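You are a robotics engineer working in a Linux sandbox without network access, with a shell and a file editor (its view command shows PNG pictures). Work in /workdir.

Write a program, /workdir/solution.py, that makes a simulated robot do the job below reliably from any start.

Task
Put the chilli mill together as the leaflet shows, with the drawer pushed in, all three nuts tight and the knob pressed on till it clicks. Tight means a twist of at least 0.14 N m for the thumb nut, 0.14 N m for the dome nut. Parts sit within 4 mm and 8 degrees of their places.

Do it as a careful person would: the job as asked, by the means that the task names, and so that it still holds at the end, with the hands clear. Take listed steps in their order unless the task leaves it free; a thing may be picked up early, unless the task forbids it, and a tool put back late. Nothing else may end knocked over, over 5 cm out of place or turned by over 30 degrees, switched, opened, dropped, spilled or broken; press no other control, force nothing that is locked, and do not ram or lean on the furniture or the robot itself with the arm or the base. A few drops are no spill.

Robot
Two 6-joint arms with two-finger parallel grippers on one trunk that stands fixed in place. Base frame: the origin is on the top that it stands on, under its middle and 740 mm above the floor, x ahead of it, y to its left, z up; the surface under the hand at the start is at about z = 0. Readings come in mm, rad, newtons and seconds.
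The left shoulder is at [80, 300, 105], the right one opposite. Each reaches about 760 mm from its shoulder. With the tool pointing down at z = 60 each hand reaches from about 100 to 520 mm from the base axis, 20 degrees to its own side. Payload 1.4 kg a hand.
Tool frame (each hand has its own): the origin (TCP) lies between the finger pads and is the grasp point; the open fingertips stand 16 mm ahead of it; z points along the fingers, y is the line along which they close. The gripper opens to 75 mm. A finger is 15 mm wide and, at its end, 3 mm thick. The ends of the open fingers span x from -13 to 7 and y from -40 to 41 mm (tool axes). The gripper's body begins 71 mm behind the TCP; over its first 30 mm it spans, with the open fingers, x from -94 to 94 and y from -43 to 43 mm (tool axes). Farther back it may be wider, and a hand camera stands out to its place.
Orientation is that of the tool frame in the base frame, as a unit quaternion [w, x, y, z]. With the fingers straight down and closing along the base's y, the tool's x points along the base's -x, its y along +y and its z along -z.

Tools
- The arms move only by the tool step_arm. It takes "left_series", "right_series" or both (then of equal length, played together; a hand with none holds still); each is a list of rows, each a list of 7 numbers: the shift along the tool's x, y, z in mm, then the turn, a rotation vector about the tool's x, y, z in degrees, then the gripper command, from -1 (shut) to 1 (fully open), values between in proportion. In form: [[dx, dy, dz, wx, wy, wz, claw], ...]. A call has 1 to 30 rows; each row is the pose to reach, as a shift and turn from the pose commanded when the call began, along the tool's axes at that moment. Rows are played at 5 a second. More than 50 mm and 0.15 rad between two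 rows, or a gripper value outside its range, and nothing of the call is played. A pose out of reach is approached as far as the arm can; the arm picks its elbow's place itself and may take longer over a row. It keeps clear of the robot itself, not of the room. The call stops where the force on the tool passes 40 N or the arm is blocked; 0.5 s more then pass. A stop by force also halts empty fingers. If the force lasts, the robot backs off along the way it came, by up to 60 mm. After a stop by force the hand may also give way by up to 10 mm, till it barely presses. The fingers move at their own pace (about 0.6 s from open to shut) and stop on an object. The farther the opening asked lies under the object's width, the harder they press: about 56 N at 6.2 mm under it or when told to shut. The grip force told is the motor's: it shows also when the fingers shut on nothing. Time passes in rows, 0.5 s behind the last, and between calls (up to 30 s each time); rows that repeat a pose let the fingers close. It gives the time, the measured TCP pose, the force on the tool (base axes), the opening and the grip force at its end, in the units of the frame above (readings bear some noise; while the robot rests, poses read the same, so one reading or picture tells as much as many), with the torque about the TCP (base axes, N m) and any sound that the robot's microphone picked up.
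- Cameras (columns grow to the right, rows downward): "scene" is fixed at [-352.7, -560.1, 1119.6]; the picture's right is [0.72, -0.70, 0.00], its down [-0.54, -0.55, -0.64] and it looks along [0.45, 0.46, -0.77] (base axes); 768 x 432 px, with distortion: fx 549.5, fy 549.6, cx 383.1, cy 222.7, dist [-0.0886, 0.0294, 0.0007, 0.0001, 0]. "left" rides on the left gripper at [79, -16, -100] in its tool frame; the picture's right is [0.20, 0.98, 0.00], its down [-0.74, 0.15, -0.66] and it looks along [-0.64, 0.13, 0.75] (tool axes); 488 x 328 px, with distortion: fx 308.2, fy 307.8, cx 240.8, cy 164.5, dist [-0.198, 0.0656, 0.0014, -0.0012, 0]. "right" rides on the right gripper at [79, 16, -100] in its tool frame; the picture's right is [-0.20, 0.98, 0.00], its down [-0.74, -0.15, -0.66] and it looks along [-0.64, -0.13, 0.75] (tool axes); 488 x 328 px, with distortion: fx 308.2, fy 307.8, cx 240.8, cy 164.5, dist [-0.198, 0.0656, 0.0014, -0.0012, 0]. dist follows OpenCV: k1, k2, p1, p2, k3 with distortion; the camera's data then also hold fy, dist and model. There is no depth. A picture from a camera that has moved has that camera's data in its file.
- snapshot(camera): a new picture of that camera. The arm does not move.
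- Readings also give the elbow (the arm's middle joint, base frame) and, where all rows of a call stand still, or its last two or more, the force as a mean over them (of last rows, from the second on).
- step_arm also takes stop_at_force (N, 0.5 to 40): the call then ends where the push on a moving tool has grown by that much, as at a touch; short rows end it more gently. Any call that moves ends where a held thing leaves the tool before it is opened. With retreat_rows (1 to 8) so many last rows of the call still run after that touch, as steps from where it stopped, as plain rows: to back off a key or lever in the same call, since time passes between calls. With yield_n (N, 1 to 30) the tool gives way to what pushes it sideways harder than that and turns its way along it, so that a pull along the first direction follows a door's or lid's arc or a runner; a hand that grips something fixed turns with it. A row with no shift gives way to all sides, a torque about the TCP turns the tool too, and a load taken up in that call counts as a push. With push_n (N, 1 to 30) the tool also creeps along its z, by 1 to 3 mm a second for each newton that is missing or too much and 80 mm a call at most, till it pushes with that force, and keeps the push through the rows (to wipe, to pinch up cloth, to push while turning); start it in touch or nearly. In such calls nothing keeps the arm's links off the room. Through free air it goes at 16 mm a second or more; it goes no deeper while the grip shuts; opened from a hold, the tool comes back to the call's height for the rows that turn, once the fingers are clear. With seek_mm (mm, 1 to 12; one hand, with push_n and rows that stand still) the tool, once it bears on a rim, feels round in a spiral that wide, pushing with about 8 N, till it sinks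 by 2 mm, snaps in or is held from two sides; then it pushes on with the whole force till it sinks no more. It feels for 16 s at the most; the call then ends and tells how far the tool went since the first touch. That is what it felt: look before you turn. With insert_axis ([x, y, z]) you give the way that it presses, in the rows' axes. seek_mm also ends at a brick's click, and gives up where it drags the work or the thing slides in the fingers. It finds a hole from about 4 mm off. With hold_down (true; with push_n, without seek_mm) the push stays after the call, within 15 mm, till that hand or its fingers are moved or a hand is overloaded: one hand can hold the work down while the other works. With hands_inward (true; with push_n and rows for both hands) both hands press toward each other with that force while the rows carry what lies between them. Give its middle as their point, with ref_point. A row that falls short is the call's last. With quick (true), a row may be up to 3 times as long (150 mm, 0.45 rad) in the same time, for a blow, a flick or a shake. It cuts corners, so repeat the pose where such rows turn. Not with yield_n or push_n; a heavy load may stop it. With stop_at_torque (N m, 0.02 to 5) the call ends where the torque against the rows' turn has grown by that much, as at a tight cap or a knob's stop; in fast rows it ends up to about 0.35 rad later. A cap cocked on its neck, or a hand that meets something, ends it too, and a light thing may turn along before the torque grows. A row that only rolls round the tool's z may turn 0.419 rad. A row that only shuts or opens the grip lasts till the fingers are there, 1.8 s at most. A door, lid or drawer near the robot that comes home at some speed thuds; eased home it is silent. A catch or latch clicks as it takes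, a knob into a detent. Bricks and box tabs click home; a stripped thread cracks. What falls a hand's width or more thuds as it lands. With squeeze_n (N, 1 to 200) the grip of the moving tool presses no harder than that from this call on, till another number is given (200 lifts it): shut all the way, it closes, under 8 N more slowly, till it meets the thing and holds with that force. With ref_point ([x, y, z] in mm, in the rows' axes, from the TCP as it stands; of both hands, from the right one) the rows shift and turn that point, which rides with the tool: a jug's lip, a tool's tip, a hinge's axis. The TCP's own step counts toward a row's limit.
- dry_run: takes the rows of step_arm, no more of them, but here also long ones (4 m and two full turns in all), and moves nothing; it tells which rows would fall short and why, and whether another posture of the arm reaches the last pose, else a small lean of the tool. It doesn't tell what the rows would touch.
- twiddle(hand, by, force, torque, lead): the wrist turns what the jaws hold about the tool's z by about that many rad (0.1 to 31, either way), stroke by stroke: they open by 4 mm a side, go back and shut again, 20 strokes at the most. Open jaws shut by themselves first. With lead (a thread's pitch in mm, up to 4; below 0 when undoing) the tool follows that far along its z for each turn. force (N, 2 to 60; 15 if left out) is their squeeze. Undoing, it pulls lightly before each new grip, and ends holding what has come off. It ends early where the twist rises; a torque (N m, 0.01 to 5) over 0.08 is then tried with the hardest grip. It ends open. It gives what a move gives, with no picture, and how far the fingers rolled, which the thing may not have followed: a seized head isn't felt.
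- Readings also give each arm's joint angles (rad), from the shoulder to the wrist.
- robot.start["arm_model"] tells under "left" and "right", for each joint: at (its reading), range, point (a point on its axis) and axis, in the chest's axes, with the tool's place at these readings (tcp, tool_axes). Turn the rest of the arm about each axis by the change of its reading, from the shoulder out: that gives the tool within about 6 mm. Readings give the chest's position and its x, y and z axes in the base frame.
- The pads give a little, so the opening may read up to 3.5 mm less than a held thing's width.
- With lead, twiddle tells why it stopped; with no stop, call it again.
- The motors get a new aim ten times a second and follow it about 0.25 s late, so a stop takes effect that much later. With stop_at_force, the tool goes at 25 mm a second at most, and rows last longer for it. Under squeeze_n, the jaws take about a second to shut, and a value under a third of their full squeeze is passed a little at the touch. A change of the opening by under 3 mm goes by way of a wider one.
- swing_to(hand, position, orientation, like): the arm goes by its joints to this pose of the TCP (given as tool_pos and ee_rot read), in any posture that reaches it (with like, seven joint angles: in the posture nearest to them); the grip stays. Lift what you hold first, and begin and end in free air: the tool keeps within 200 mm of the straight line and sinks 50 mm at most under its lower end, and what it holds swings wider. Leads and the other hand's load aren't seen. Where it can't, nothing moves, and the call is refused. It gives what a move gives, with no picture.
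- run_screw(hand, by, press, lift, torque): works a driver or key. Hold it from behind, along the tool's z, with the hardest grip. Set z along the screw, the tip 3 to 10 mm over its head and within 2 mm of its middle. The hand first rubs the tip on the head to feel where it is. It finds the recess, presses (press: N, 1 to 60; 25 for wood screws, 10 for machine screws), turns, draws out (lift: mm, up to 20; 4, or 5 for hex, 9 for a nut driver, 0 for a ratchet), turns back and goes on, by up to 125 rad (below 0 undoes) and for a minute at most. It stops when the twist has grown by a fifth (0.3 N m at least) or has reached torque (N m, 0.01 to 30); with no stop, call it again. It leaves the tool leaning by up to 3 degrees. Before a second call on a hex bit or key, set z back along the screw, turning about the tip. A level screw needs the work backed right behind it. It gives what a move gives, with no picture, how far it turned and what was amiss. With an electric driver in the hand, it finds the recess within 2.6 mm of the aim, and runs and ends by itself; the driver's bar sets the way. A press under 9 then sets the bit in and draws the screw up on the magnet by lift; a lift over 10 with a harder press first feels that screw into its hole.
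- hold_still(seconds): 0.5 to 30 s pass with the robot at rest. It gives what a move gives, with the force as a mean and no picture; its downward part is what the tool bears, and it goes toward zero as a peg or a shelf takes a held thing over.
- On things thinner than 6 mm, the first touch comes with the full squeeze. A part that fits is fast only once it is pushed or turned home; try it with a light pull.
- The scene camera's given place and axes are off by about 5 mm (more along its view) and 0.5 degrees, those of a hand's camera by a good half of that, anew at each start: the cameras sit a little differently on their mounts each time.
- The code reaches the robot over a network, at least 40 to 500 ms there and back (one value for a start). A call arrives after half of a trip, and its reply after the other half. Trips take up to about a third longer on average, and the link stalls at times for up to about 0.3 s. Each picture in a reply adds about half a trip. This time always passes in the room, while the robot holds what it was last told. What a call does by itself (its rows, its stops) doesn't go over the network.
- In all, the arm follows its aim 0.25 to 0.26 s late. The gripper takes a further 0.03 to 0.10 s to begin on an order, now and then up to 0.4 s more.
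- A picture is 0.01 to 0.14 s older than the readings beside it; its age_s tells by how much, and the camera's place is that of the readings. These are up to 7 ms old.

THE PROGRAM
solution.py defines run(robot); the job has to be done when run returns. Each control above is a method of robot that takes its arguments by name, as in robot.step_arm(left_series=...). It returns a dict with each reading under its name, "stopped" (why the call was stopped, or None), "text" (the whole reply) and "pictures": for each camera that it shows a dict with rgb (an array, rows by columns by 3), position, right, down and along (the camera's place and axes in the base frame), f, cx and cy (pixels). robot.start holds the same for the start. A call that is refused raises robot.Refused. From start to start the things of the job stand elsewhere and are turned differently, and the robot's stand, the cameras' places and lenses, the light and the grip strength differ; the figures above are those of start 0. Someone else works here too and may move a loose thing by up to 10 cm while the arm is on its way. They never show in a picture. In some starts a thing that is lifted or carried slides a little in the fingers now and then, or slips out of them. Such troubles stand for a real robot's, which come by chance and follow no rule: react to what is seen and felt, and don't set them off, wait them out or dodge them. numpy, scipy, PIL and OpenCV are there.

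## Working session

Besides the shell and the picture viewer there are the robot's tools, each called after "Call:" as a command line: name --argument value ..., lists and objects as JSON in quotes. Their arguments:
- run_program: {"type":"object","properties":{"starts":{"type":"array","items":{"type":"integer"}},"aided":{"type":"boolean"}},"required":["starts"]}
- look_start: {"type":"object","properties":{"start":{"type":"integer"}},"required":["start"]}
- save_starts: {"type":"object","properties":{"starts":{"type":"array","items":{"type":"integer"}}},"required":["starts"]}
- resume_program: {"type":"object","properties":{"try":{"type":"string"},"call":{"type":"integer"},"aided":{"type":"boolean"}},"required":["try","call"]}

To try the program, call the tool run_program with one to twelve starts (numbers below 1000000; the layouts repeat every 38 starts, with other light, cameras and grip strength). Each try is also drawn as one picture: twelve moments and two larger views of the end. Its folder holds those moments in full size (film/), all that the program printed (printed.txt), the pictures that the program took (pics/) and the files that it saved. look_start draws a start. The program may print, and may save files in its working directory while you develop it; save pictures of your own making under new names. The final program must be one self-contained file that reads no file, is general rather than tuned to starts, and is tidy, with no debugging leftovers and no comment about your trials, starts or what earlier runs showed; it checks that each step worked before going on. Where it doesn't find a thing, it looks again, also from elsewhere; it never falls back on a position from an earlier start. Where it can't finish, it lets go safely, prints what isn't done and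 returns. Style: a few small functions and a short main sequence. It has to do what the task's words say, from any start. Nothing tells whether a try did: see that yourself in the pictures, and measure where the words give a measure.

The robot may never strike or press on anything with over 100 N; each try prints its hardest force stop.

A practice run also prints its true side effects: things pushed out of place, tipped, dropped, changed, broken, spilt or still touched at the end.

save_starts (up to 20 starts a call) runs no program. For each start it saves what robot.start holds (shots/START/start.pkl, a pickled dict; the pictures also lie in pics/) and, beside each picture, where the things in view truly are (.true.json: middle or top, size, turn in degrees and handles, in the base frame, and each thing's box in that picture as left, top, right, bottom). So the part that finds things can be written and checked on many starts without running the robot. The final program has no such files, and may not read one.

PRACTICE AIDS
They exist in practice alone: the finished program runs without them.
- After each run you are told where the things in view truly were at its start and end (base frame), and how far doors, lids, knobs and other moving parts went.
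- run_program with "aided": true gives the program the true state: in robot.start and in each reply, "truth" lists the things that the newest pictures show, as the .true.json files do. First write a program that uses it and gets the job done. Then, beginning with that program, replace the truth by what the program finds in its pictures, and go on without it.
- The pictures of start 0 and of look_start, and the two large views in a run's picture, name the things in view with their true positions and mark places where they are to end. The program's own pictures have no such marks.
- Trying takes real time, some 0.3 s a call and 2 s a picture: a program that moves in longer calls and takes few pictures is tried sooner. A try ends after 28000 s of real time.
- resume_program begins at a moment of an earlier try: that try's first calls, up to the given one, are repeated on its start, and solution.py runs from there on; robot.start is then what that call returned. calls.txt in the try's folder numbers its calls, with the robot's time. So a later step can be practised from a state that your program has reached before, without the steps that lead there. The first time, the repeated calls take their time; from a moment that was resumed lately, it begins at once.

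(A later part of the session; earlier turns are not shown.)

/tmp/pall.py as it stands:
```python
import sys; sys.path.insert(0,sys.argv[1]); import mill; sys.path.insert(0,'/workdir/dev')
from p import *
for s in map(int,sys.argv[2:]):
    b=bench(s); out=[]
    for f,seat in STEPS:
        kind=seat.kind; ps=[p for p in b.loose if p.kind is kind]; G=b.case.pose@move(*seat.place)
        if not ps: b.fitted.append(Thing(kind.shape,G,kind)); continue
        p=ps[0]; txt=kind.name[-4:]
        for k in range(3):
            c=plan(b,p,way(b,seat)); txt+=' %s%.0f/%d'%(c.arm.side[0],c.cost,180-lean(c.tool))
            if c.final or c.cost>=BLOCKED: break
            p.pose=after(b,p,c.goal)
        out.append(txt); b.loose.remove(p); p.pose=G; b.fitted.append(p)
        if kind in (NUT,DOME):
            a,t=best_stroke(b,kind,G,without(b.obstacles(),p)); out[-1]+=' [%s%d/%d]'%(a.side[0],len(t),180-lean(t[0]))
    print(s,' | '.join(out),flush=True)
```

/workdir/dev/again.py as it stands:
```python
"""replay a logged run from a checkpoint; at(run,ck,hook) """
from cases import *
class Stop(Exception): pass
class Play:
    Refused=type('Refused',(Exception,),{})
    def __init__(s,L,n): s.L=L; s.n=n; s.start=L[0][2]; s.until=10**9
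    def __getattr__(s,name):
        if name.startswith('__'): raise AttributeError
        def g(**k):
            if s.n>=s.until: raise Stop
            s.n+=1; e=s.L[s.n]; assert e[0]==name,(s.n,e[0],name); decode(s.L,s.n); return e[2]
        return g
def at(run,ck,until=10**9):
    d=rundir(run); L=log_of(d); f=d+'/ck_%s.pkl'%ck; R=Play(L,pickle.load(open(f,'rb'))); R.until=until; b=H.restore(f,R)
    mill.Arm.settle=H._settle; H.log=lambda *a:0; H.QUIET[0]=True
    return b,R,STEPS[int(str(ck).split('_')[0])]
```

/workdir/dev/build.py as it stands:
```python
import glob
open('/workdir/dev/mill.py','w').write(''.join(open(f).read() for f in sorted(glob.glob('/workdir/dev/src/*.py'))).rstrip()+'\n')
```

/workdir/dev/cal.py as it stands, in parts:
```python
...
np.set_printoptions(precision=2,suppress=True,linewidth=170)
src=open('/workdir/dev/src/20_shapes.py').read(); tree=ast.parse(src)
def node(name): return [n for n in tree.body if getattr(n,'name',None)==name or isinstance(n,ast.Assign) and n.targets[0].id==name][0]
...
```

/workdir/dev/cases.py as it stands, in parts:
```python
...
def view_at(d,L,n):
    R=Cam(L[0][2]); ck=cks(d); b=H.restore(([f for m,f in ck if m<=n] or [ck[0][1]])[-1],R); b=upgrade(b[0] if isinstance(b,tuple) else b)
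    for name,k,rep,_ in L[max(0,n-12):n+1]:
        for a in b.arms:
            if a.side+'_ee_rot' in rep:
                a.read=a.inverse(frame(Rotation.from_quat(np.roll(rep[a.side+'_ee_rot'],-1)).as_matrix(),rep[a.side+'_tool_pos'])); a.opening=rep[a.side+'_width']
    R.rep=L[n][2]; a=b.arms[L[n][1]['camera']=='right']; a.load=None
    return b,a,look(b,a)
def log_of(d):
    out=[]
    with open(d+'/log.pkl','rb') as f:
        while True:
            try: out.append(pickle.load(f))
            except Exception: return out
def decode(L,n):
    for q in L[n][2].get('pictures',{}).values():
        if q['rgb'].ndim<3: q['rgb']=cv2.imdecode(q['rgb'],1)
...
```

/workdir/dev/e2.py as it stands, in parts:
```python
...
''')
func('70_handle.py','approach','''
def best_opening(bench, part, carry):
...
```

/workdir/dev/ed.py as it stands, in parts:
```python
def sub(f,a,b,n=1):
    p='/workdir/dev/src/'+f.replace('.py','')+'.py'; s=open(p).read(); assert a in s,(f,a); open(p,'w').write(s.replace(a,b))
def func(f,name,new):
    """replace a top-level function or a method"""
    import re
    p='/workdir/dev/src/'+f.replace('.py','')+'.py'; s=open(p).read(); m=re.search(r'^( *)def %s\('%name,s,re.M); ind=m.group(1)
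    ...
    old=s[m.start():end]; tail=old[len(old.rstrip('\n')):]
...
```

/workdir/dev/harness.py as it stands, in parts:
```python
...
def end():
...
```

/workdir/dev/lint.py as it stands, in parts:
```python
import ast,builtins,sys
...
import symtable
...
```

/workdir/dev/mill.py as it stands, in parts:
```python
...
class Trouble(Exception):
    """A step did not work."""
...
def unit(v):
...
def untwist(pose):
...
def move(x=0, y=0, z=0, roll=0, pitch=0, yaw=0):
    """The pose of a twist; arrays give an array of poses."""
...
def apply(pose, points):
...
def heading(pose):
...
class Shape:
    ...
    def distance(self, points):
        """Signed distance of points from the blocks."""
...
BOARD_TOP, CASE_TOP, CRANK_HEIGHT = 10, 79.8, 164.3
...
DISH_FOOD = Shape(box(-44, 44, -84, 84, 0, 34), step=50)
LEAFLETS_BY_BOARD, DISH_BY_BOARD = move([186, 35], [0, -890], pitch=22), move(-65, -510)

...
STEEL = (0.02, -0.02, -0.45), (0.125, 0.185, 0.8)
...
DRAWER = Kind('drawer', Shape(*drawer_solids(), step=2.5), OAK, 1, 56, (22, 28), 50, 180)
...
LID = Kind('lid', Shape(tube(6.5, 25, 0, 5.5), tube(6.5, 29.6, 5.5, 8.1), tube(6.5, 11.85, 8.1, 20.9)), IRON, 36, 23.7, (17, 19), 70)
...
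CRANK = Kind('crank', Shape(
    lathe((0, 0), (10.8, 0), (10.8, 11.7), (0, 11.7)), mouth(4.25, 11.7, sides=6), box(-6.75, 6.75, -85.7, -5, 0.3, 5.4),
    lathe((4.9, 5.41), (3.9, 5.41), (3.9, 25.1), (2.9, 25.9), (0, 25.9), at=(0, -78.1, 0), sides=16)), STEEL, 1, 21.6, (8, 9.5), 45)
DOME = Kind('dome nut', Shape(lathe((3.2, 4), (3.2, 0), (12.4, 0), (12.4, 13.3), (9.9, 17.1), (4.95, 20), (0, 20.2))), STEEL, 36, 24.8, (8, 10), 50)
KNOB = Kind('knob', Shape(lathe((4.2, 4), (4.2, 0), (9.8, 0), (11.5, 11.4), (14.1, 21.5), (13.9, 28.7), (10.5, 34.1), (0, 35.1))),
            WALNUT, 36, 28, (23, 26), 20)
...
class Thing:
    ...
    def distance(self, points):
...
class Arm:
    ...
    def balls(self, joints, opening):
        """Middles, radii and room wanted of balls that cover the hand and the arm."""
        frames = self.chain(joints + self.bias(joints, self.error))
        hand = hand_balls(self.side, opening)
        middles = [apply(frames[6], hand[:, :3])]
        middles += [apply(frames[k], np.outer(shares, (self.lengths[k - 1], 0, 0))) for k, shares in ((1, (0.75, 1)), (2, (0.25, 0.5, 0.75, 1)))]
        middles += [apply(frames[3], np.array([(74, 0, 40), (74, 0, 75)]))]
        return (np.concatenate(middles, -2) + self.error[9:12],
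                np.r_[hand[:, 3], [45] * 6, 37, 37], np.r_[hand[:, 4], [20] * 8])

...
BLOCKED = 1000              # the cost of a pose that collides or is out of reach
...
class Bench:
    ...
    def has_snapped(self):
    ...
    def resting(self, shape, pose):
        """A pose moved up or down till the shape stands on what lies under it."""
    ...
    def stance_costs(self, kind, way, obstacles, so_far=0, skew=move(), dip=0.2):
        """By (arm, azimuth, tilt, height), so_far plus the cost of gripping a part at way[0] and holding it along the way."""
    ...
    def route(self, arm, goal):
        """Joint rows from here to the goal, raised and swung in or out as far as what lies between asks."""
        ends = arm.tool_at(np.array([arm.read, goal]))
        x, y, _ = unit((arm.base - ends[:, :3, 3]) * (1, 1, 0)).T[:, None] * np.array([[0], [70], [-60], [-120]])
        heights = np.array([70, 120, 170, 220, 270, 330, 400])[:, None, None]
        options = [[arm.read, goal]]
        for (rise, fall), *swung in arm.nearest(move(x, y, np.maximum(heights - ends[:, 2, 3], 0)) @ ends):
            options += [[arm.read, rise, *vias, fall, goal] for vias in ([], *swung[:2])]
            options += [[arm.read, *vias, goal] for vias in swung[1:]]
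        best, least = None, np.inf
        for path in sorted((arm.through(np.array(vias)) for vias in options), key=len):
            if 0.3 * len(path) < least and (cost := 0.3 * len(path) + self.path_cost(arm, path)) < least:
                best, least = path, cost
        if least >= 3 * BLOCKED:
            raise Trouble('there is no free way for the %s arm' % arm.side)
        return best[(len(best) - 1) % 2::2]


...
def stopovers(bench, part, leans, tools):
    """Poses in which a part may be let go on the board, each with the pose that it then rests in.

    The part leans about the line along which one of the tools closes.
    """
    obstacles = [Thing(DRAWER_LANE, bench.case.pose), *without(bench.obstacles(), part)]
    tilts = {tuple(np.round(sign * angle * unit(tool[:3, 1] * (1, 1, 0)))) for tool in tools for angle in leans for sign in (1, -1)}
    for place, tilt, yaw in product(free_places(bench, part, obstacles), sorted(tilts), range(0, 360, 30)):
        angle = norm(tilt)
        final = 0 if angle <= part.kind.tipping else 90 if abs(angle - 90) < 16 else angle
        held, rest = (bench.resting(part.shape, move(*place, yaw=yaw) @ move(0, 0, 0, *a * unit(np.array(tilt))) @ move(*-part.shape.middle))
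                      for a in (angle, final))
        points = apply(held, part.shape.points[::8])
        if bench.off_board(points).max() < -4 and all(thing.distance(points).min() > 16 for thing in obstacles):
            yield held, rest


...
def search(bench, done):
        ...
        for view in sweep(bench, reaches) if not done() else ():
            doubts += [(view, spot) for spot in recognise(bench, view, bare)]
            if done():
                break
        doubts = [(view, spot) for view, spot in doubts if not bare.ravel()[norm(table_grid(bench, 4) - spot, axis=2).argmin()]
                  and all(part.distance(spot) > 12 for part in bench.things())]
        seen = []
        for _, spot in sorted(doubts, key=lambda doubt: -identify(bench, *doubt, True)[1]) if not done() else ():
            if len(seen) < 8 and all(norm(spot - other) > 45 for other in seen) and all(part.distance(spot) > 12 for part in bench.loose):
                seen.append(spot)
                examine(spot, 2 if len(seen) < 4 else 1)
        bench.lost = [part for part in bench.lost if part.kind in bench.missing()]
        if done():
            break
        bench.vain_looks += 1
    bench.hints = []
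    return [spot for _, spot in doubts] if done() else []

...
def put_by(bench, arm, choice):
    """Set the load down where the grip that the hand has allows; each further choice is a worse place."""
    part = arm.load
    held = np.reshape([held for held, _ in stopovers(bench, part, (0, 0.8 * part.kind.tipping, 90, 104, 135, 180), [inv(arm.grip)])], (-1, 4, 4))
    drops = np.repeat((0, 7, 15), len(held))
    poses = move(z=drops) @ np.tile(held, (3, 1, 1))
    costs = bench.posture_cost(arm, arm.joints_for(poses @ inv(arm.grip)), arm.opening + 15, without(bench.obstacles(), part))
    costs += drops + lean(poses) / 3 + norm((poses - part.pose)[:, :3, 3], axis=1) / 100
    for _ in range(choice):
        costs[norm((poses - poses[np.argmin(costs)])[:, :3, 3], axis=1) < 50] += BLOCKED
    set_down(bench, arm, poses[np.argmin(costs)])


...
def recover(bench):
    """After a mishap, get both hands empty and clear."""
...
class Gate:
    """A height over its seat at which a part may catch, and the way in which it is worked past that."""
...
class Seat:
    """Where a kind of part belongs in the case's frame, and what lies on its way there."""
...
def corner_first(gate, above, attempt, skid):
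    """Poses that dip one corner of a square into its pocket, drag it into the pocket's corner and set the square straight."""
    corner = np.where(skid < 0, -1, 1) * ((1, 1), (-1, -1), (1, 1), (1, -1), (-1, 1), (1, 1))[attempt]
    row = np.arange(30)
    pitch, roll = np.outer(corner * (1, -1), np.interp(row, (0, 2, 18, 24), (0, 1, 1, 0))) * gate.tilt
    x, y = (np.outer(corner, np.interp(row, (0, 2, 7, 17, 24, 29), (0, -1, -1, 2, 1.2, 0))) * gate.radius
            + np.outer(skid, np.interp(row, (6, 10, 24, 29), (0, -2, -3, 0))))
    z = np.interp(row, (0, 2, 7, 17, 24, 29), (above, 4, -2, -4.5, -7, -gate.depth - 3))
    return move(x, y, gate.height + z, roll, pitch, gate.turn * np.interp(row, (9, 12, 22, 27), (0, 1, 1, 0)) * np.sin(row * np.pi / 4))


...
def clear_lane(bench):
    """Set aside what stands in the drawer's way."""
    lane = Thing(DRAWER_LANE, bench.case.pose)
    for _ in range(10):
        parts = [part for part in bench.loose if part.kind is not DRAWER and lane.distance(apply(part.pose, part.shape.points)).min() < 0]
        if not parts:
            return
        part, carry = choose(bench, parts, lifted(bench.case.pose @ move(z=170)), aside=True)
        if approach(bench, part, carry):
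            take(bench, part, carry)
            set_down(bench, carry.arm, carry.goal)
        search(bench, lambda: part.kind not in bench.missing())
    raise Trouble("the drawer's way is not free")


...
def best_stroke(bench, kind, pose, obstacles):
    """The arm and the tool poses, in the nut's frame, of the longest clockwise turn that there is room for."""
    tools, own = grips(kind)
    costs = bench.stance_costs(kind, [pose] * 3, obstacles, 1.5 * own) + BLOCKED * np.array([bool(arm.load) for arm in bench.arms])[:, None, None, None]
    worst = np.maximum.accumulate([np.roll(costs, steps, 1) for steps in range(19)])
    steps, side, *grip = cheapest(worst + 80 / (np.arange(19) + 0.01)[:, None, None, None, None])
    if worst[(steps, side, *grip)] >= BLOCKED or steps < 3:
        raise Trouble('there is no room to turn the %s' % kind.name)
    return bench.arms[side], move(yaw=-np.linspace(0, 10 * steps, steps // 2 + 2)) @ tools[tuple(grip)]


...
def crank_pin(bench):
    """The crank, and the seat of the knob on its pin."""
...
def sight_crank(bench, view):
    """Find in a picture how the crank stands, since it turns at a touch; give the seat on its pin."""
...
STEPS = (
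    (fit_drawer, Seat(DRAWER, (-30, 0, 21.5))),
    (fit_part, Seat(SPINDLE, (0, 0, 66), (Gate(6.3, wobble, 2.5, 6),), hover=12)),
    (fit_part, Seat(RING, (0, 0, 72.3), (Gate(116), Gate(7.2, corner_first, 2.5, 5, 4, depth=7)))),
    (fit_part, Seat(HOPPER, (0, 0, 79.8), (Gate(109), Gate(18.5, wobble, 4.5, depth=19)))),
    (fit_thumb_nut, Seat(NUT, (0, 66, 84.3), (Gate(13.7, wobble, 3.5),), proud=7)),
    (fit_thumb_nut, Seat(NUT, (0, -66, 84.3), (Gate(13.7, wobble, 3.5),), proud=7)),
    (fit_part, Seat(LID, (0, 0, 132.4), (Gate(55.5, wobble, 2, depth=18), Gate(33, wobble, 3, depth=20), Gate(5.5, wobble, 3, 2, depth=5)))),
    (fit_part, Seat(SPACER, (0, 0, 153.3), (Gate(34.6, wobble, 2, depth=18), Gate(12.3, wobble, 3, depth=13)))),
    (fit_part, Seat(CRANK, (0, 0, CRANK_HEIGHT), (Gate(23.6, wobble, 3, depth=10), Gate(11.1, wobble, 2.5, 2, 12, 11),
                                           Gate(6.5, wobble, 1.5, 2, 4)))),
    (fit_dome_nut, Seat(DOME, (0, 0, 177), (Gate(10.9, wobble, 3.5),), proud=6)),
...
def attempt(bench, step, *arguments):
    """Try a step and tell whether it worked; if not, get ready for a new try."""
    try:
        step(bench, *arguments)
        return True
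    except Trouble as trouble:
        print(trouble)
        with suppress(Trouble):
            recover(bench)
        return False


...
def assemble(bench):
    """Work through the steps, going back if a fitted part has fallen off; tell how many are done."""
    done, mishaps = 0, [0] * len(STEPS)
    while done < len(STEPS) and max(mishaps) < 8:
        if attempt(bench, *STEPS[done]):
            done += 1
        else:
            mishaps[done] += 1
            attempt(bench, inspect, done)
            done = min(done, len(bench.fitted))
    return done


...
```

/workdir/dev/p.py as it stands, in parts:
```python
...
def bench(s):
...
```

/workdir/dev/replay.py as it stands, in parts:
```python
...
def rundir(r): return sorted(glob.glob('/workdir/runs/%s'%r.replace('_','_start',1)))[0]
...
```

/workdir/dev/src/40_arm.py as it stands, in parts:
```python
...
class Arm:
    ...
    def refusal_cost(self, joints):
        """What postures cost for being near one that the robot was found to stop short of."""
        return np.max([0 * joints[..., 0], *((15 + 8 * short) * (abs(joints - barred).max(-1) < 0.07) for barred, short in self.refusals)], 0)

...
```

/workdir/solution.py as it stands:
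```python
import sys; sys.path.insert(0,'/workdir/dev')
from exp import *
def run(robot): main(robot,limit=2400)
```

View /tmp/a.png

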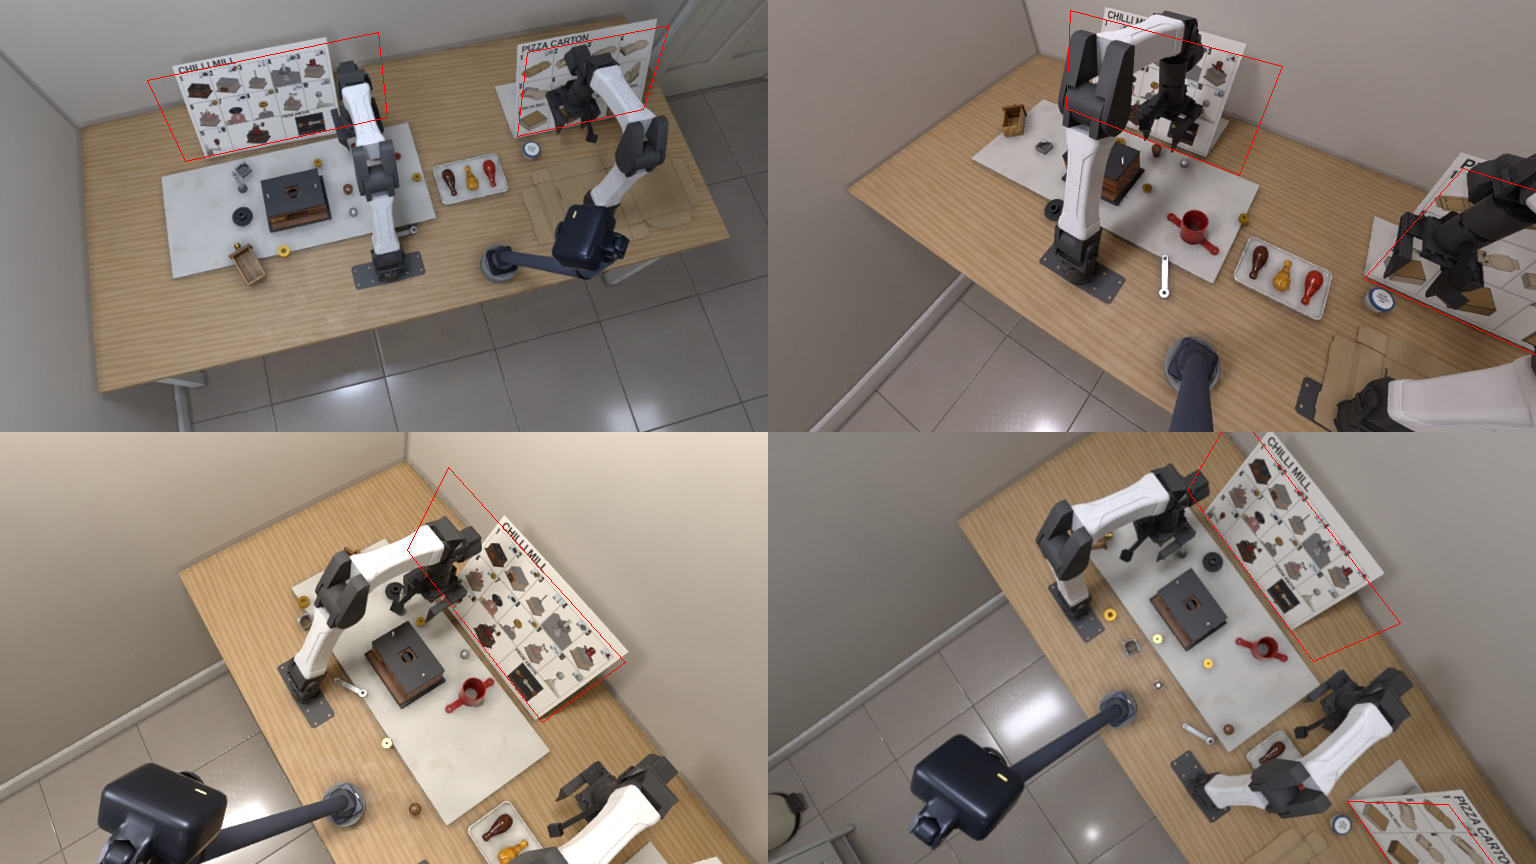

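```bash
cd /workdir/dev; python - <<'E'
from ed import *
sub('20_shapes','move([186, 35], [0, -890], pitch=22)','move([186, 35], [0, -955], pitch=22)')
sub('50_plan','''        options = [[arm.read, goal]]
''','''        options = [[arm.read, goal]]
        options += [[arm.read, np.r_[swivel, end[1:]], goal] for swivel in np.linspace(arm.read[0], goal[0], 4)[1:3] for end in (arm.read, goal)]
''')
E
python build.py; export OPENBLAS_NUM_THREADS=1; timeout 500 python /tmp/d28c.py 28 2>&1 | sort -k3 -n | head -12;  timeout 500 python /tmp/d28b.py 2>&1 | tail -60
```

```text
8.23358211927493 105.0 [ 1.24 -0.52  0.76 -0.5   0.02 -0.  ] [-0.52 -1.86  1.28  1.73 -0.   -0.  ] [302.62 396.5  196.21] [ 246.32 -407.41  259.91]
51 cost 42 z [260. 260. 260. 257. 238. 196.] x [252. 274. 248. 371. 387. 303.] self 33 {'HAND': 10}
51 cost 3223 z [260. 260. 259. 250. 230. 196.] x [252. 293. 448. 511. 457. 303.] self 20 {'LEAFLET_ROOM': 3197, 'HAND': 6}
58 cost 3376 z [262. 275. 282. 272. 245. 220.] x [231. 323. 481. 525. 416. 303.] self 7 {'LEAFLET_ROOM': 115, 'HAND': 3254}
57 cost 6439 z [262. 273. 276. 260. 229. 197.] x [231. 323. 483. 532. 432. 298.] self 0 {'LEAFLET_ROOM': 6432, 'HAND': 6}
57 cost 6439 z [262. 273. 276. 260. 229. 197.] x [231. 323. 483. 532. 432. 298.] self 0 {'LEAFLET_ROOM': 6432, 'HAND': 6}
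57 cost 6439 z [262. 273. 276. 260. 229. 197.] x [231. 323. 483. 532. 432. 298.] self 0 {'LEAFLET_ROOM': 6432, 'HAND': 6}
57 cost 24129 z [270. 283. 292. 293. 284. 214.] x [246. 424. 554. 575. 460. 303.] self 61 {'LEAFLET_ROOM': 6267, 'HAND': 17801}
61 cost 25106 z [270. 291. 308. 306. 282. 196.] x [246. 317. 479. 507. 361. 303.] self 31 {'HAND': 25075}
66 cost 28117 z [274. 340. 349. 347. 331. 196.] x [258. 443. 597. 606. 447. 303.] self 118 {'LEAFLET_ROOM': 97, 'HAND': 27903}
64 cost 32567 z [274. 353. 373. 374. 354. 253.] x [248. 375. 534. 576. 459. 305.] self 114 {'HAND': 32454}
55 cost 35257 z [260. 264. 262. 255. 238.] x [263. 441. 567. 580. 460.] self 39 {'LEAFLET_ROOM': 32020, 'HAND': 3198}
28 right park 5 cost 0 gap 92 start gap 79 parked gap 174
28 left park 5 cost 0 gap 413 start gap 372 parked gap 526
   to pin 26 cost 24 gap 125
   back 26 cost 18 gap 123
   stroke left 4 route 8 cost 6
27 right park 5 cost 0 gap 91 start gap 79 parked gap 174
27 left park 5 cost 0 gap 512 start gap 472 parked gap 619
   to pin 22 cost 0 gap 55
   back 22 cost 0 gap 58
   stroke left 4 route 2 cost 1
37 right park 5 cost 0 gap 62 start gap 80 parked gap 179
37 left park 5 cost 0 gap 710 start gap 672 parked gap 789
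   to pin 15 cost 0 gap 117
   back 15 cost 0 gap 117
   stroke left 5 route 7 cost 16
4 right park 5 cost 0 gap 139 start gap 177 parked gap 223
4 left park 5 cost 0 gap 810 start gap 779 parked gap 877
   to pin 14 cost 0 gap 190
   back 14 cost 0 gap 190
   stroke left 5 route 9 cost 0
0 right park 5 cost 0 gap 225 start gap 277 parked gap 268
0 left park 5 cost 0 gap 908 start gap 871 parked gap 966
   to pin 14 cost 0 gap 262
   back 14 cost 0 gap 262
   stroke left 6 route 11 cost 0
17 right park 5 cost 0 gap 311 start gap 376 parked gap 335
17 left park 5 cost 0 gap 1008 start gap 971 parked gap 1058
   to pin 14 cost 0 gap 335
   back 14 cost 0 gap 335
   stroke left 6 route 14 cost 0
```

```bash
cd /workdir/dev; python - <<'E'
from ed import *
sub('50_plan','np.linspace(arm.read[0], goal[0], 4)[1:3]','np.linspace(arm.read[0], goal[0], 7)[1:6]')
E
python build.py; export OPENBLAS_NUM_THREADS=1; timeout 500 python /tmp/d28c.py 28 2>&1 | sort -k3 -n | head -5; ls /workdir/runs/025_start171 | head -40; head -5 /workdir/runs/025_start171/calls.txt | cut -c1-250; tail -3 /workdir/runs/025_start171/calls.txt | cut -c1-250; ls /workdir/runs/025_start171/pics | tail -3;  df -h /workdir | tail -1; du -sh /workdir/runs; grep -E "STOP|HEIGHT" /workdir/runs/025_start171/out.txt | tail -12 | cut -c1-220
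```

```text
8.23358211927493 105.0 [ 1.24 -0.52  0.76 -0.5   0.02 -0.  ] [-0.52 -1.86  1.28  1.73 -0.   -0.  ] [302.62 396.5  196.21] [ 246.32 -407.41  259.91]
51 cost 30 z [260. 260. 260. 254. 233. 196.] x [252. 274. 361. 451. 427. 303.] self 23 {'HAND': 7}
51 cost 42 z [260. 260. 260. 257. 238. 196.] x [252. 274. 248. 371. 387. 303.] self 33 {'HAND': 10}
53 cost 86 z [260. 260. 260. 260. 245. 207.] x [253. 273. 216. 270. 329. 313.] self 65 {'HAND': 22}
51 cost 3223 z [260. 260. 259. 250. 230. 196.] x [252. 293. 448. 511. 457. 303.] self 20 {'LEAFLET_ROOM': 3197, 'HAND': 6}
calls.txt
ck_0.pkl
ck_1.pkl
ck_10.pkl
ck_2.pkl
ck_3.pkl
ck_4.pkl
ck_5.pkl
ck_6.pkl
ck_7.pkl
ck_8.pkl
ck_9.pkl
ck_9_563.pkl
ck_v513.pkl
ck_v586.pkl
film
film.png
log.pkl
out.txt
ov
pics
printed.txt
solution.py
1 0.9 s swing_to
2 2.7 s step_arm
3 3.9 s step_arm
4 4.7 s swing_to
5 6.3 s step_arm
821 1372.8 s step_arm
822 1372.9 s snapshot
823 1376.4 s step_arm
874_right.png
877_right.json
877_right.png
/dev/vda        252G   11G   71G  14% /
8.5G	/workdir/runs
[706 1216s] HEIGHT 2.2 crank[317. -29. 185.] y-91 t5 nut[315.  76. 102.] y-60 t0 nut[315. -56. 102.] y61 t0 nut[318.  10. 199.] y-154 t1
[708 1220s] HEIGHT 2.0 crank[316. -29. 185.] y-91 t5 nut[315.  76. 102.] y-60 t0 nut[315. -56. 102.] y61 t0 nut[317.  10. 198.] y130 t1
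[710 1225s] HEIGHT 1.7 crank[315. -29. 185.] y-91 t5 nut[315.  76. 102.] y-60 t0 nut[315. -56. 102.] y61 t0 nut[316.   9. 198.] y59 t1
[712 1230s] HEIGHT 1.3 crank[315. -30. 185.] y-91 t5 nut[315.  76. 102.] y-60 t0 nut[315. -56. 102.] y61 t0 nut[316.   9. 198.] y-18 t1
[714 1235s] HEIGHT 1.1 crank[315. -30. 186.] y-91 t4 nut[315.  76. 102.] y-60 t0 nut[315. -56. 102.] y61 t0 nut[316.   8. 198.] y-75 t1
[717 1240s] HEIGHT 0.7 crank[316. -30. 186.] y-91 t4 nut[315.  76. 102.] y-60 t0 nut[315. -56. 102.] y61 t0 nut[317.   8. 198.] y-75 t2
[723 1254s] HEIGHT 0.7 crank[316. -31. 186.] y-90 t4 nut[315.  76. 102.] y-60 t0 nut[315. -56. 102.] y61 t0 nut[317.   7. 198.] y-150 t2
[734 1276s] HEIGHT 0.6 crank[316. -31. 186.] y-89 t3 nut[315.  76. 102.] y-60 t0 nut[315. -56. 102.] y61 t0 nut[316.   7. 198.] y136 t2
[738 1282s] STOP step_arm stopped in row 5 (left hand): the torque grew by the amount asked; the commanded pose is now the measured one
[742 1285s] HEIGHT 0.7 crank[316. -30. 187.] y-89 t3 nut[315.  76. 102.] y-60 t0 nut[315. -56. 102.] y61 t0 nut[315.   8. 198.] y126 t1
[746 1292s] STOP step_arm stopped in row 8 (left hand): the torque grew by the amount asked; the commanded pose is now the measured one
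[750 1295s] HEIGHT 0.5 crank[316. -30. 187.] y-91 t2 nut[315.  76. 102.] y-60 t0 nut[315. -56. 102.] y61 t0 nut[317.   8. 198.] y120 t2
```

```bash
cd /workdir/dev; python - <<'E'
from ed import *
sub('90_main','''    except Trouble as trouble:
        print(trouble)
        with suppress(Trouble):
            recover(bench)''','''    except (Trouble, ValueError) as trouble:        # the latter: a fit or a choice that has no solution
        print(trouble)
        with suppress(Trouble, ValueError):
            recover(bench)''')
sub('90_main','while done < len(STEPS) and max(mishaps) < 8:','while done < len(STEPS) and max(mishaps) < 8 and bench.vain_looks < 12:')
sub('90_main','''    (fit_part, Seat(CRANK, (0, 0, CRANK_HEIGHT), (Gate(23.6, wobble, 3, depth=10), Gate(11.1, wobble, 2.5, 2, 12, 11),
                                           Gate(6.5, wobble, 1.5, 2, 4)))),''','''    (fit_part, Seat(CRANK, (0, 0, CRANK_HEIGHT), (Gate(23.6, wobble, 3, depth=10), Gate(11.1, wobble, 2.5, 2, 12, 11),
                                                  Gate(6.5, wobble, 1.5, 2, 4)))),''')
sub('70_handle','''    held = np.reshape([held for held, _ in stopovers(bench, part, (0, 0.8 * part.kind.tipping, 90, 104, 135, 180), [inv(arm.grip)])], (-1, 4, 4))
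''','''    leans = 0, 0.8 * part.kind.tipping, 90, 104, 135, 180
    held = np.array([held for held, _ in stopovers(bench, part, leans, [inv(arm.grip)])])
    if not len(held):
        raise Trouble('there is no room to set the %s down' % part.kind.name)
''')
sub('80_fit','''    costs = bench.stance_costs(kind, [pose] * 3, obstacles, 1.5 * own) + BLOCKED * np.array([bool(arm.load) for arm in bench.arms])[:, None, None, None]
''','''    costs = bench.stance_costs(kind, [pose] * 3, obstacles, 1.5 * own)
    costs[[bool(arm.load) for arm in bench.arms]] += BLOCKED
''')
sub('40_arm','''        middles += [apply(frames[k], np.outer(shares, (self.lengths[k - 1], 0, 0))) for k, shares in ((1, (0.75, 1)), (2, (0.25, 0.5, 0.75, 1)))]''',
'''        middles += [apply(frames[k], np.outer(shares, (self.lengths[k - 1], 0, 0)))
                    for k, shares in ((1, (0.75, 1)), (2, (0.25, 0.5, 0.75, 1)))]''')
sub('50_plan','''        options += [[arm.read, np.r_[swivel, end[1:]], goal] for swivel in np.linspace(arm.read[0], goal[0], 7)[1:6] for end in (arm.read, goal)]
''','''        options += [[arm.read, np.r_[swivel, end[1:]], goal]
                    for swivel in np.linspace(arm.read[0], goal[0], 7)[1:6] for end in (arm.read, goal)]
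''')
E
python build.py; python lint.py; awk 'length>135{print FILENAME": "FNR": "length}' src/*.py; export OPENBLAS_NUM_THREADS=1;  timeout 500 python /tmp/d28b.py 2>&1 | head -10; timeout 300 python /tmp/pall.py /workdir/dev 0 4 27 28 2>&1 | cut -c1-330; grep -n "#" mill.py | grep -v -- "-----" | cut -c1-200
```

```text
undefined set()
unused ['run', 'run']
2165 lines; longest 148
src/20_shapes.py: 193: 148
src/40_arm.py: 176: 142
src/50_plan.py: 213: 141
src/65_search.py: 234: 138
src/80_fit.py: 47: 136
src/80_fit.py: 142: 138
src/90_main.py: 10: 141
28 right park 5 cost 0 gap 92 start gap 79 parked gap 174
28 left park 5 cost 0 gap 413 start gap 372 parked gap 526
   to pin 26 cost 12 gap 49
   back 26 cost 18 gap 47
   stroke left 4 route 8 cost 6
27 right park 5 cost 0 gap 91 start gap 79 parked gap 174
27 left park 5 cost 0 gap 512 start gap 472 parked gap 619
   to pin 22 cost 0 gap 13
   back 22 cost 0 gap 111
   stroke left 4 route 2 cost 1
0 awer l6/15 l0/15 | ndle l0/22 | ring r4/45 | pper r0/37 |  nut l1/45 [l8/30] | lid l0/30 | ring l0/29 | rank r0/30 | knob r0/30
4 awer l1/7 | ndle l0/15 | ring l4/45 | pper l0/37 |  nut l0/22 [l7/30] |  nut r0/22 [r8/37] | lid l0/22 | ring l7/14 l0/22 | rank l13/37 r1/45 |  nut l0/30 [l7/52] | knob l0/30
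27 awer l12/37 l3/7 | ring l4/45 | pper l0/30 |  nut l0/7 [l9/7] |  nut l0/7 [l6/30] | lid l0/22 | ring l0/22 | rank l2/30 |  nut l0/30 [l6/45] | knob l0/29
28 awer l7/15 l0/15 | ndle l0/30 | ring l14/30 l4/45 | pper l0/30 |  nut l0/15 [l6/15] |  nut l0/22 [l7/30] | lid l0/22 | ring l0/22 | rank r12/37 l1/30 |  nut l0/30 [l7/45] | knob l0/30
224:# Colours as View.tints gives them, and how far they vary.
239:    symmetry: int           # yaws that look alike
240:    width: float            # between the fingers
241:    heights: tuple          # of the finger pads
242:    tipping: float          # the lean from which it still falls back upright
243:    grip_step: int = 10     # degrees between the directions it can be gripped from
276:    failed: list = field(default_factory=list)      # (carry, penalty, degrees it extends to) that did not work
277:    vetted: bool = False                            # its pose agrees with pictures from two sides
301:        self.cover, self.near = [], []      # the camera's own hand, and the rest of the robot
353:        slope = norm(colour[:, 2:] - colour[:, :-2], axis=2) * grey ** 0.6      # undoes the camera's gamma
389:    support: float = 0      # mean over the edges
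390:    length: float = 0       # of the edges, in pixels
391:    weakest: float = 0      # the support of the edges that run in the worst direction
392:    share: float = 1        # of the thing that shows
431:    # What no shift in the picture accounts for; its chief mode is tried both ways if it is large.
472:PAD = 9                     # the middle of the finger pads lies this far ahead of the TCP
474:AXES = (2, 1, 1, 1, 0, 2)   # of the joints: swivel, shoulder, elbow, wrist pitch, wrist yaw, roll
475:STIFFNESS = np.array([80, 80, 80, 10, 10, 10])     # of the joints, N m per rad
476:# How far a joint sags, and how far friction keeps it behind its aim: in rad, without and per unit of leverage.
479:# Errors of the readings: joint offsets, sag of the pitch joints, place of the base, and a rest that varies with posture.
482:# Rods that the robot keeps apart, as (frame, start, end, radius): foot, shoulder, upper arm, forearm, wrist, hand.
549:        self.limits[0][2] = 0.25                                # the elbow stays bent
555:        self.aim, self.adrift = self.read, True                 # adrift: the commanded pose is not known exactly
556:        self.trim = np.zeros((2, 6))                            # corrects SAG and DRAG
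558:        self.refusals = []                                      # (joints, mm that the robot stops short of them)
559:        self.load, self.grip = None, None                       # the thing held, and its pose in the tool's frame
865:BLOCKED = 1000              # the cost of a pose that collides or is out of reach
907:        self.lost = []                  # parts that are gone from where they were, till they are found again
908:        self.mistakes = []              # all parts that were ever gone from where they were thought to be
909:        self.hints = []                 # what may be parts, during a search
910:        self.vain_looks = 0             # since a part was last picked up; they make the search less choosy
911:        self.unsteady = CRANK, KNOB     # fitted parts with too much play to place a camera by
1011:        costs[:min(np.argmin(costs >= BLOCKED), 4)] /= 20      # the way out of a tight place
1039:    tool: np.ndarray        # the grip, in the part's frame
1041:    final: bool = True      # or the goal is a stopover
1042:    skew: np.ndarray = field(default_factory=move)      # the hand closes leaning sideways, and that tips the part
1190:    if SPINDLE in bench.missing():      # it is tall and may stand anywhere
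1729:    depth: float = 6        # how far it can go on below
1738:    proud: float = 0        # how high it rests before it is screwed or pressed home
1740:    sight: object = None    # finds in a picture a seat that can move
2129:    except (Trouble, ValueError) as trouble:        # the latter: a fit or a choice that has no solution
```

```bash
cd /workdir/dev; python - <<'E'
from ed import *
sub('20_shapes','move([186, 35], [0, -955], pitch=22)','move([186, 15], [0, -945], pitch=22)')
sub('20_shapes','''(4.95, 20), (0, 20.2))), STEEL, 36, 24.8, (8, 10), 50)''','''(4.95, 20), (0, 20.2))),
            STEEL, 36, 24.8, (8, 10), 50)''')
sub('40_arm','''        return np.max([0 * joints[..., 0], *((15 + 8 * short) * (abs(joints - barred).max(-1) < 0.07) for barred, short in self.refusals)], 0)''',
'''        costs = [(15 + 8 * short) * (abs(joints - barred).max(-1) < 0.07) for barred, short in self.refusals]
        return np.max([0 * joints[..., 0], *costs], 0)''')
sub('50_plan','''        held, rest = (bench.resting(part.shape, move(*place, yaw=yaw) @ move(0, 0, 0, *a * unit(np.array(tilt))) @ move(*-part.shape.middle))
                      for a in (angle, final))''','''        poses = move(*place, yaw=yaw) @ move(0, 0, 0, *np.outer(unit(np.array(tilt)), (angle, final))) @ move(*-part.shape.middle)
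        held, rest = (bench.resting(part.shape, pose) for pose in poses)''')
sub('65_search','''            if len(seen) < 8 and all(norm(spot - other) > 45 for other in seen) and all(part.distance(spot) > 12 for part in bench.loose):
''','''            fresh = all(norm(spot - other) > 45 for other in seen) and all(part.distance(spot) > 12 for part in bench.loose)
            if fresh and len(seen) < 8:
''')
sub('80_fit','''    return move(x, y, gate.height + z, roll, pitch, gate.turn * np.interp(row, (9, 12, 22, 27), (0, 1, 1, 0)) * np.sin(row * np.pi / 4))''',
'''    yaw = gate.turn * np.interp(row, (9, 12, 22, 27), (0, 1, 1, 0)) * np.sin(row * np.pi / 4)
    return move(x, y, gate.height + z, roll, pitch, yaw)''')
sub('80_fit','''        parts = [part for part in bench.loose if part.kind is not DRAWER and lane.distance(apply(part.pose, part.shape.points)).min() < 0]''',
'''        parts = [part for part in bench.loose
                 if part.kind is not DRAWER and lane.distance(apply(part.pose, part.shape.points)).min() < 0]''')
sub('90_main','''    (fit_part, Seat(LID, (0, 0, 132.4), (Gate(55.5, wobble, 2, depth=18), Gate(33, wobble, 3, depth=20), Gate(5.5, wobble, 3, 2, depth=5)))),''',
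'''    (fit_part, Seat(LID, (0, 0, 132.4), (Gate(55.5, wobble, 2, depth=18), Gate(33, wobble, 3, depth=20),
                                         Gate(5.5, wobble, 3, 2, depth=5)))),''')
E
python build.py; python lint.py; export OPENBLAS_NUM_THREADS=1;  timeout 500 python /tmp/d28b.py 2>&1 | head -15; timeout 300 python /tmp/pall.py /workdir/dev 0 4 27 28 2>&1 | cut -c1-330
cat > /tmp/smoke2.py <<'E'
import sys; sys.path.insert(0,'/workdir/dev')
from again import *
H.log=lambda *a:0
d=rundir('025_169'); L=log_of(d)
for n in (740,880,890):
    decode(L,n); b,a,v=view_at(d,L,n); b.sounds=[None,'thud']; print(n,b.has_snapped(),untwist(sight_crank(b,v)),heading(crank_pin(b)[0].pose))
print(untwist(corner_first(STEPS[2][1].gates[1],4,1,np.zeros(2)))[::6].round(1))
E
timeout 300 python /tmp/smoke2.py
```

```text
undefined set()
unused ['run', 'run']
2171 lines; longest 134
28 right park 5 cost 0 gap 73 start gap 61 parked gap 157
28 left park 5 cost 0 gap 401 start gap 361 parked gap 510
   to pin 26 cost 12 gap 30
   back 26 cost 18 gap 26
   stroke left 4 route 8 cost 6
27 right park 5 cost 0 gap 73 start gap 61 parked gap 157
27 left park 5 cost 0 gap 499 start gap 461 parked gap 603
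   to pin 22 cost 0 gap 34
   back 22 cost 0 gap 90
   stroke left 4 route 2 cost 1
37 right park 5 cost 0 gap 45 start gap 66 parked gap 160
37 left park 5 cost 0 gap 698 start gap 661 parked gap 771
   to pin 15 cost 0 gap 96
   back 15 cost 0 gap 96
   stroke left 5 route 7 cost 16
0 awer l6/15 l0/15 | ndle l0/22 | ring r4/45 | pper r0/37 |  nut l1/45 [l8/30] | lid l0/30 | ring l0/29 | rank r0/30 | knob r0/30
4 awer l1/7 | ndle l0/15 | ring l4/45 | pper l0/37 |  nut l0/22 [l7/30] |  nut r0/22 [r8/37] | lid l0/22 | ring l7/14 l0/22 | rank l13/37 r1/45 |  nut l0/30 [l7/52] | knob l0/30
27 awer l12/37 l3/7 | ring l4/45 | pper l0/30 |  nut l0/7 [l9/7] |  nut l0/7 [l6/30] | lid l0/22 | ring l0/22 | rank l2/30 |  nut l0/30 [l6/45] | knob l0/29
28 awer l7/15 l0/15 | ndle l0/30 | ring l14/30 l4/45 | pper l0/30 |  nut l0/15 [l6/15] |  nut l0/22 [l7/30] | lid l0/22 | ring l0/22 | rank r12/37 l1/30 |  nut l0/30 [l7/45] | knob l0/30
740 False [ 307.79 -163.69  180.03    0.      0.     -4.67] -4.671454996410596
880 False [ 308.61 -164.52  180.03    0.      0.     -4.4 ] -4.397840403348165
890 False [ 304.65 -162.49  180.03    0.      0.     -7.33] -7.3266718314825985
[[ 0.   0.  11.2  0.   0.   0. ]
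 [ 2.5  2.5  6.4  5.  -5.   0. ]
 [-1.2 -1.2  4.   5.  -5.   0. ]
 [-4.7 -4.7  2.3  5.  -5.   4. ]
 [-3.  -3.   0.2  0.  -0.  -0. ]]
```

```bash
cd /workdir/dev; cp ../solution.py /workdir/dev/devsolution.txt; rm -rf src_026; cp -r src src_026; mkdir -p /tmp/v26; cp mill.py /tmp/v26/mill.py; cp mill.py ../solution.py; cd /tmp; python -c "
import importlib.util as U
sp=U.spec_from_file_location('solution','/workdir/solution.py'); m=U.module_from_spec(sp); sp.loader.exec_module(m); print(m.run)
exec(compile(open('/workdir/solution.py').read(),'s','exec'),{'__name__':'solution'}); print('ok')"
```

```text
<function run at 0x7f3953640e00>
ok
```

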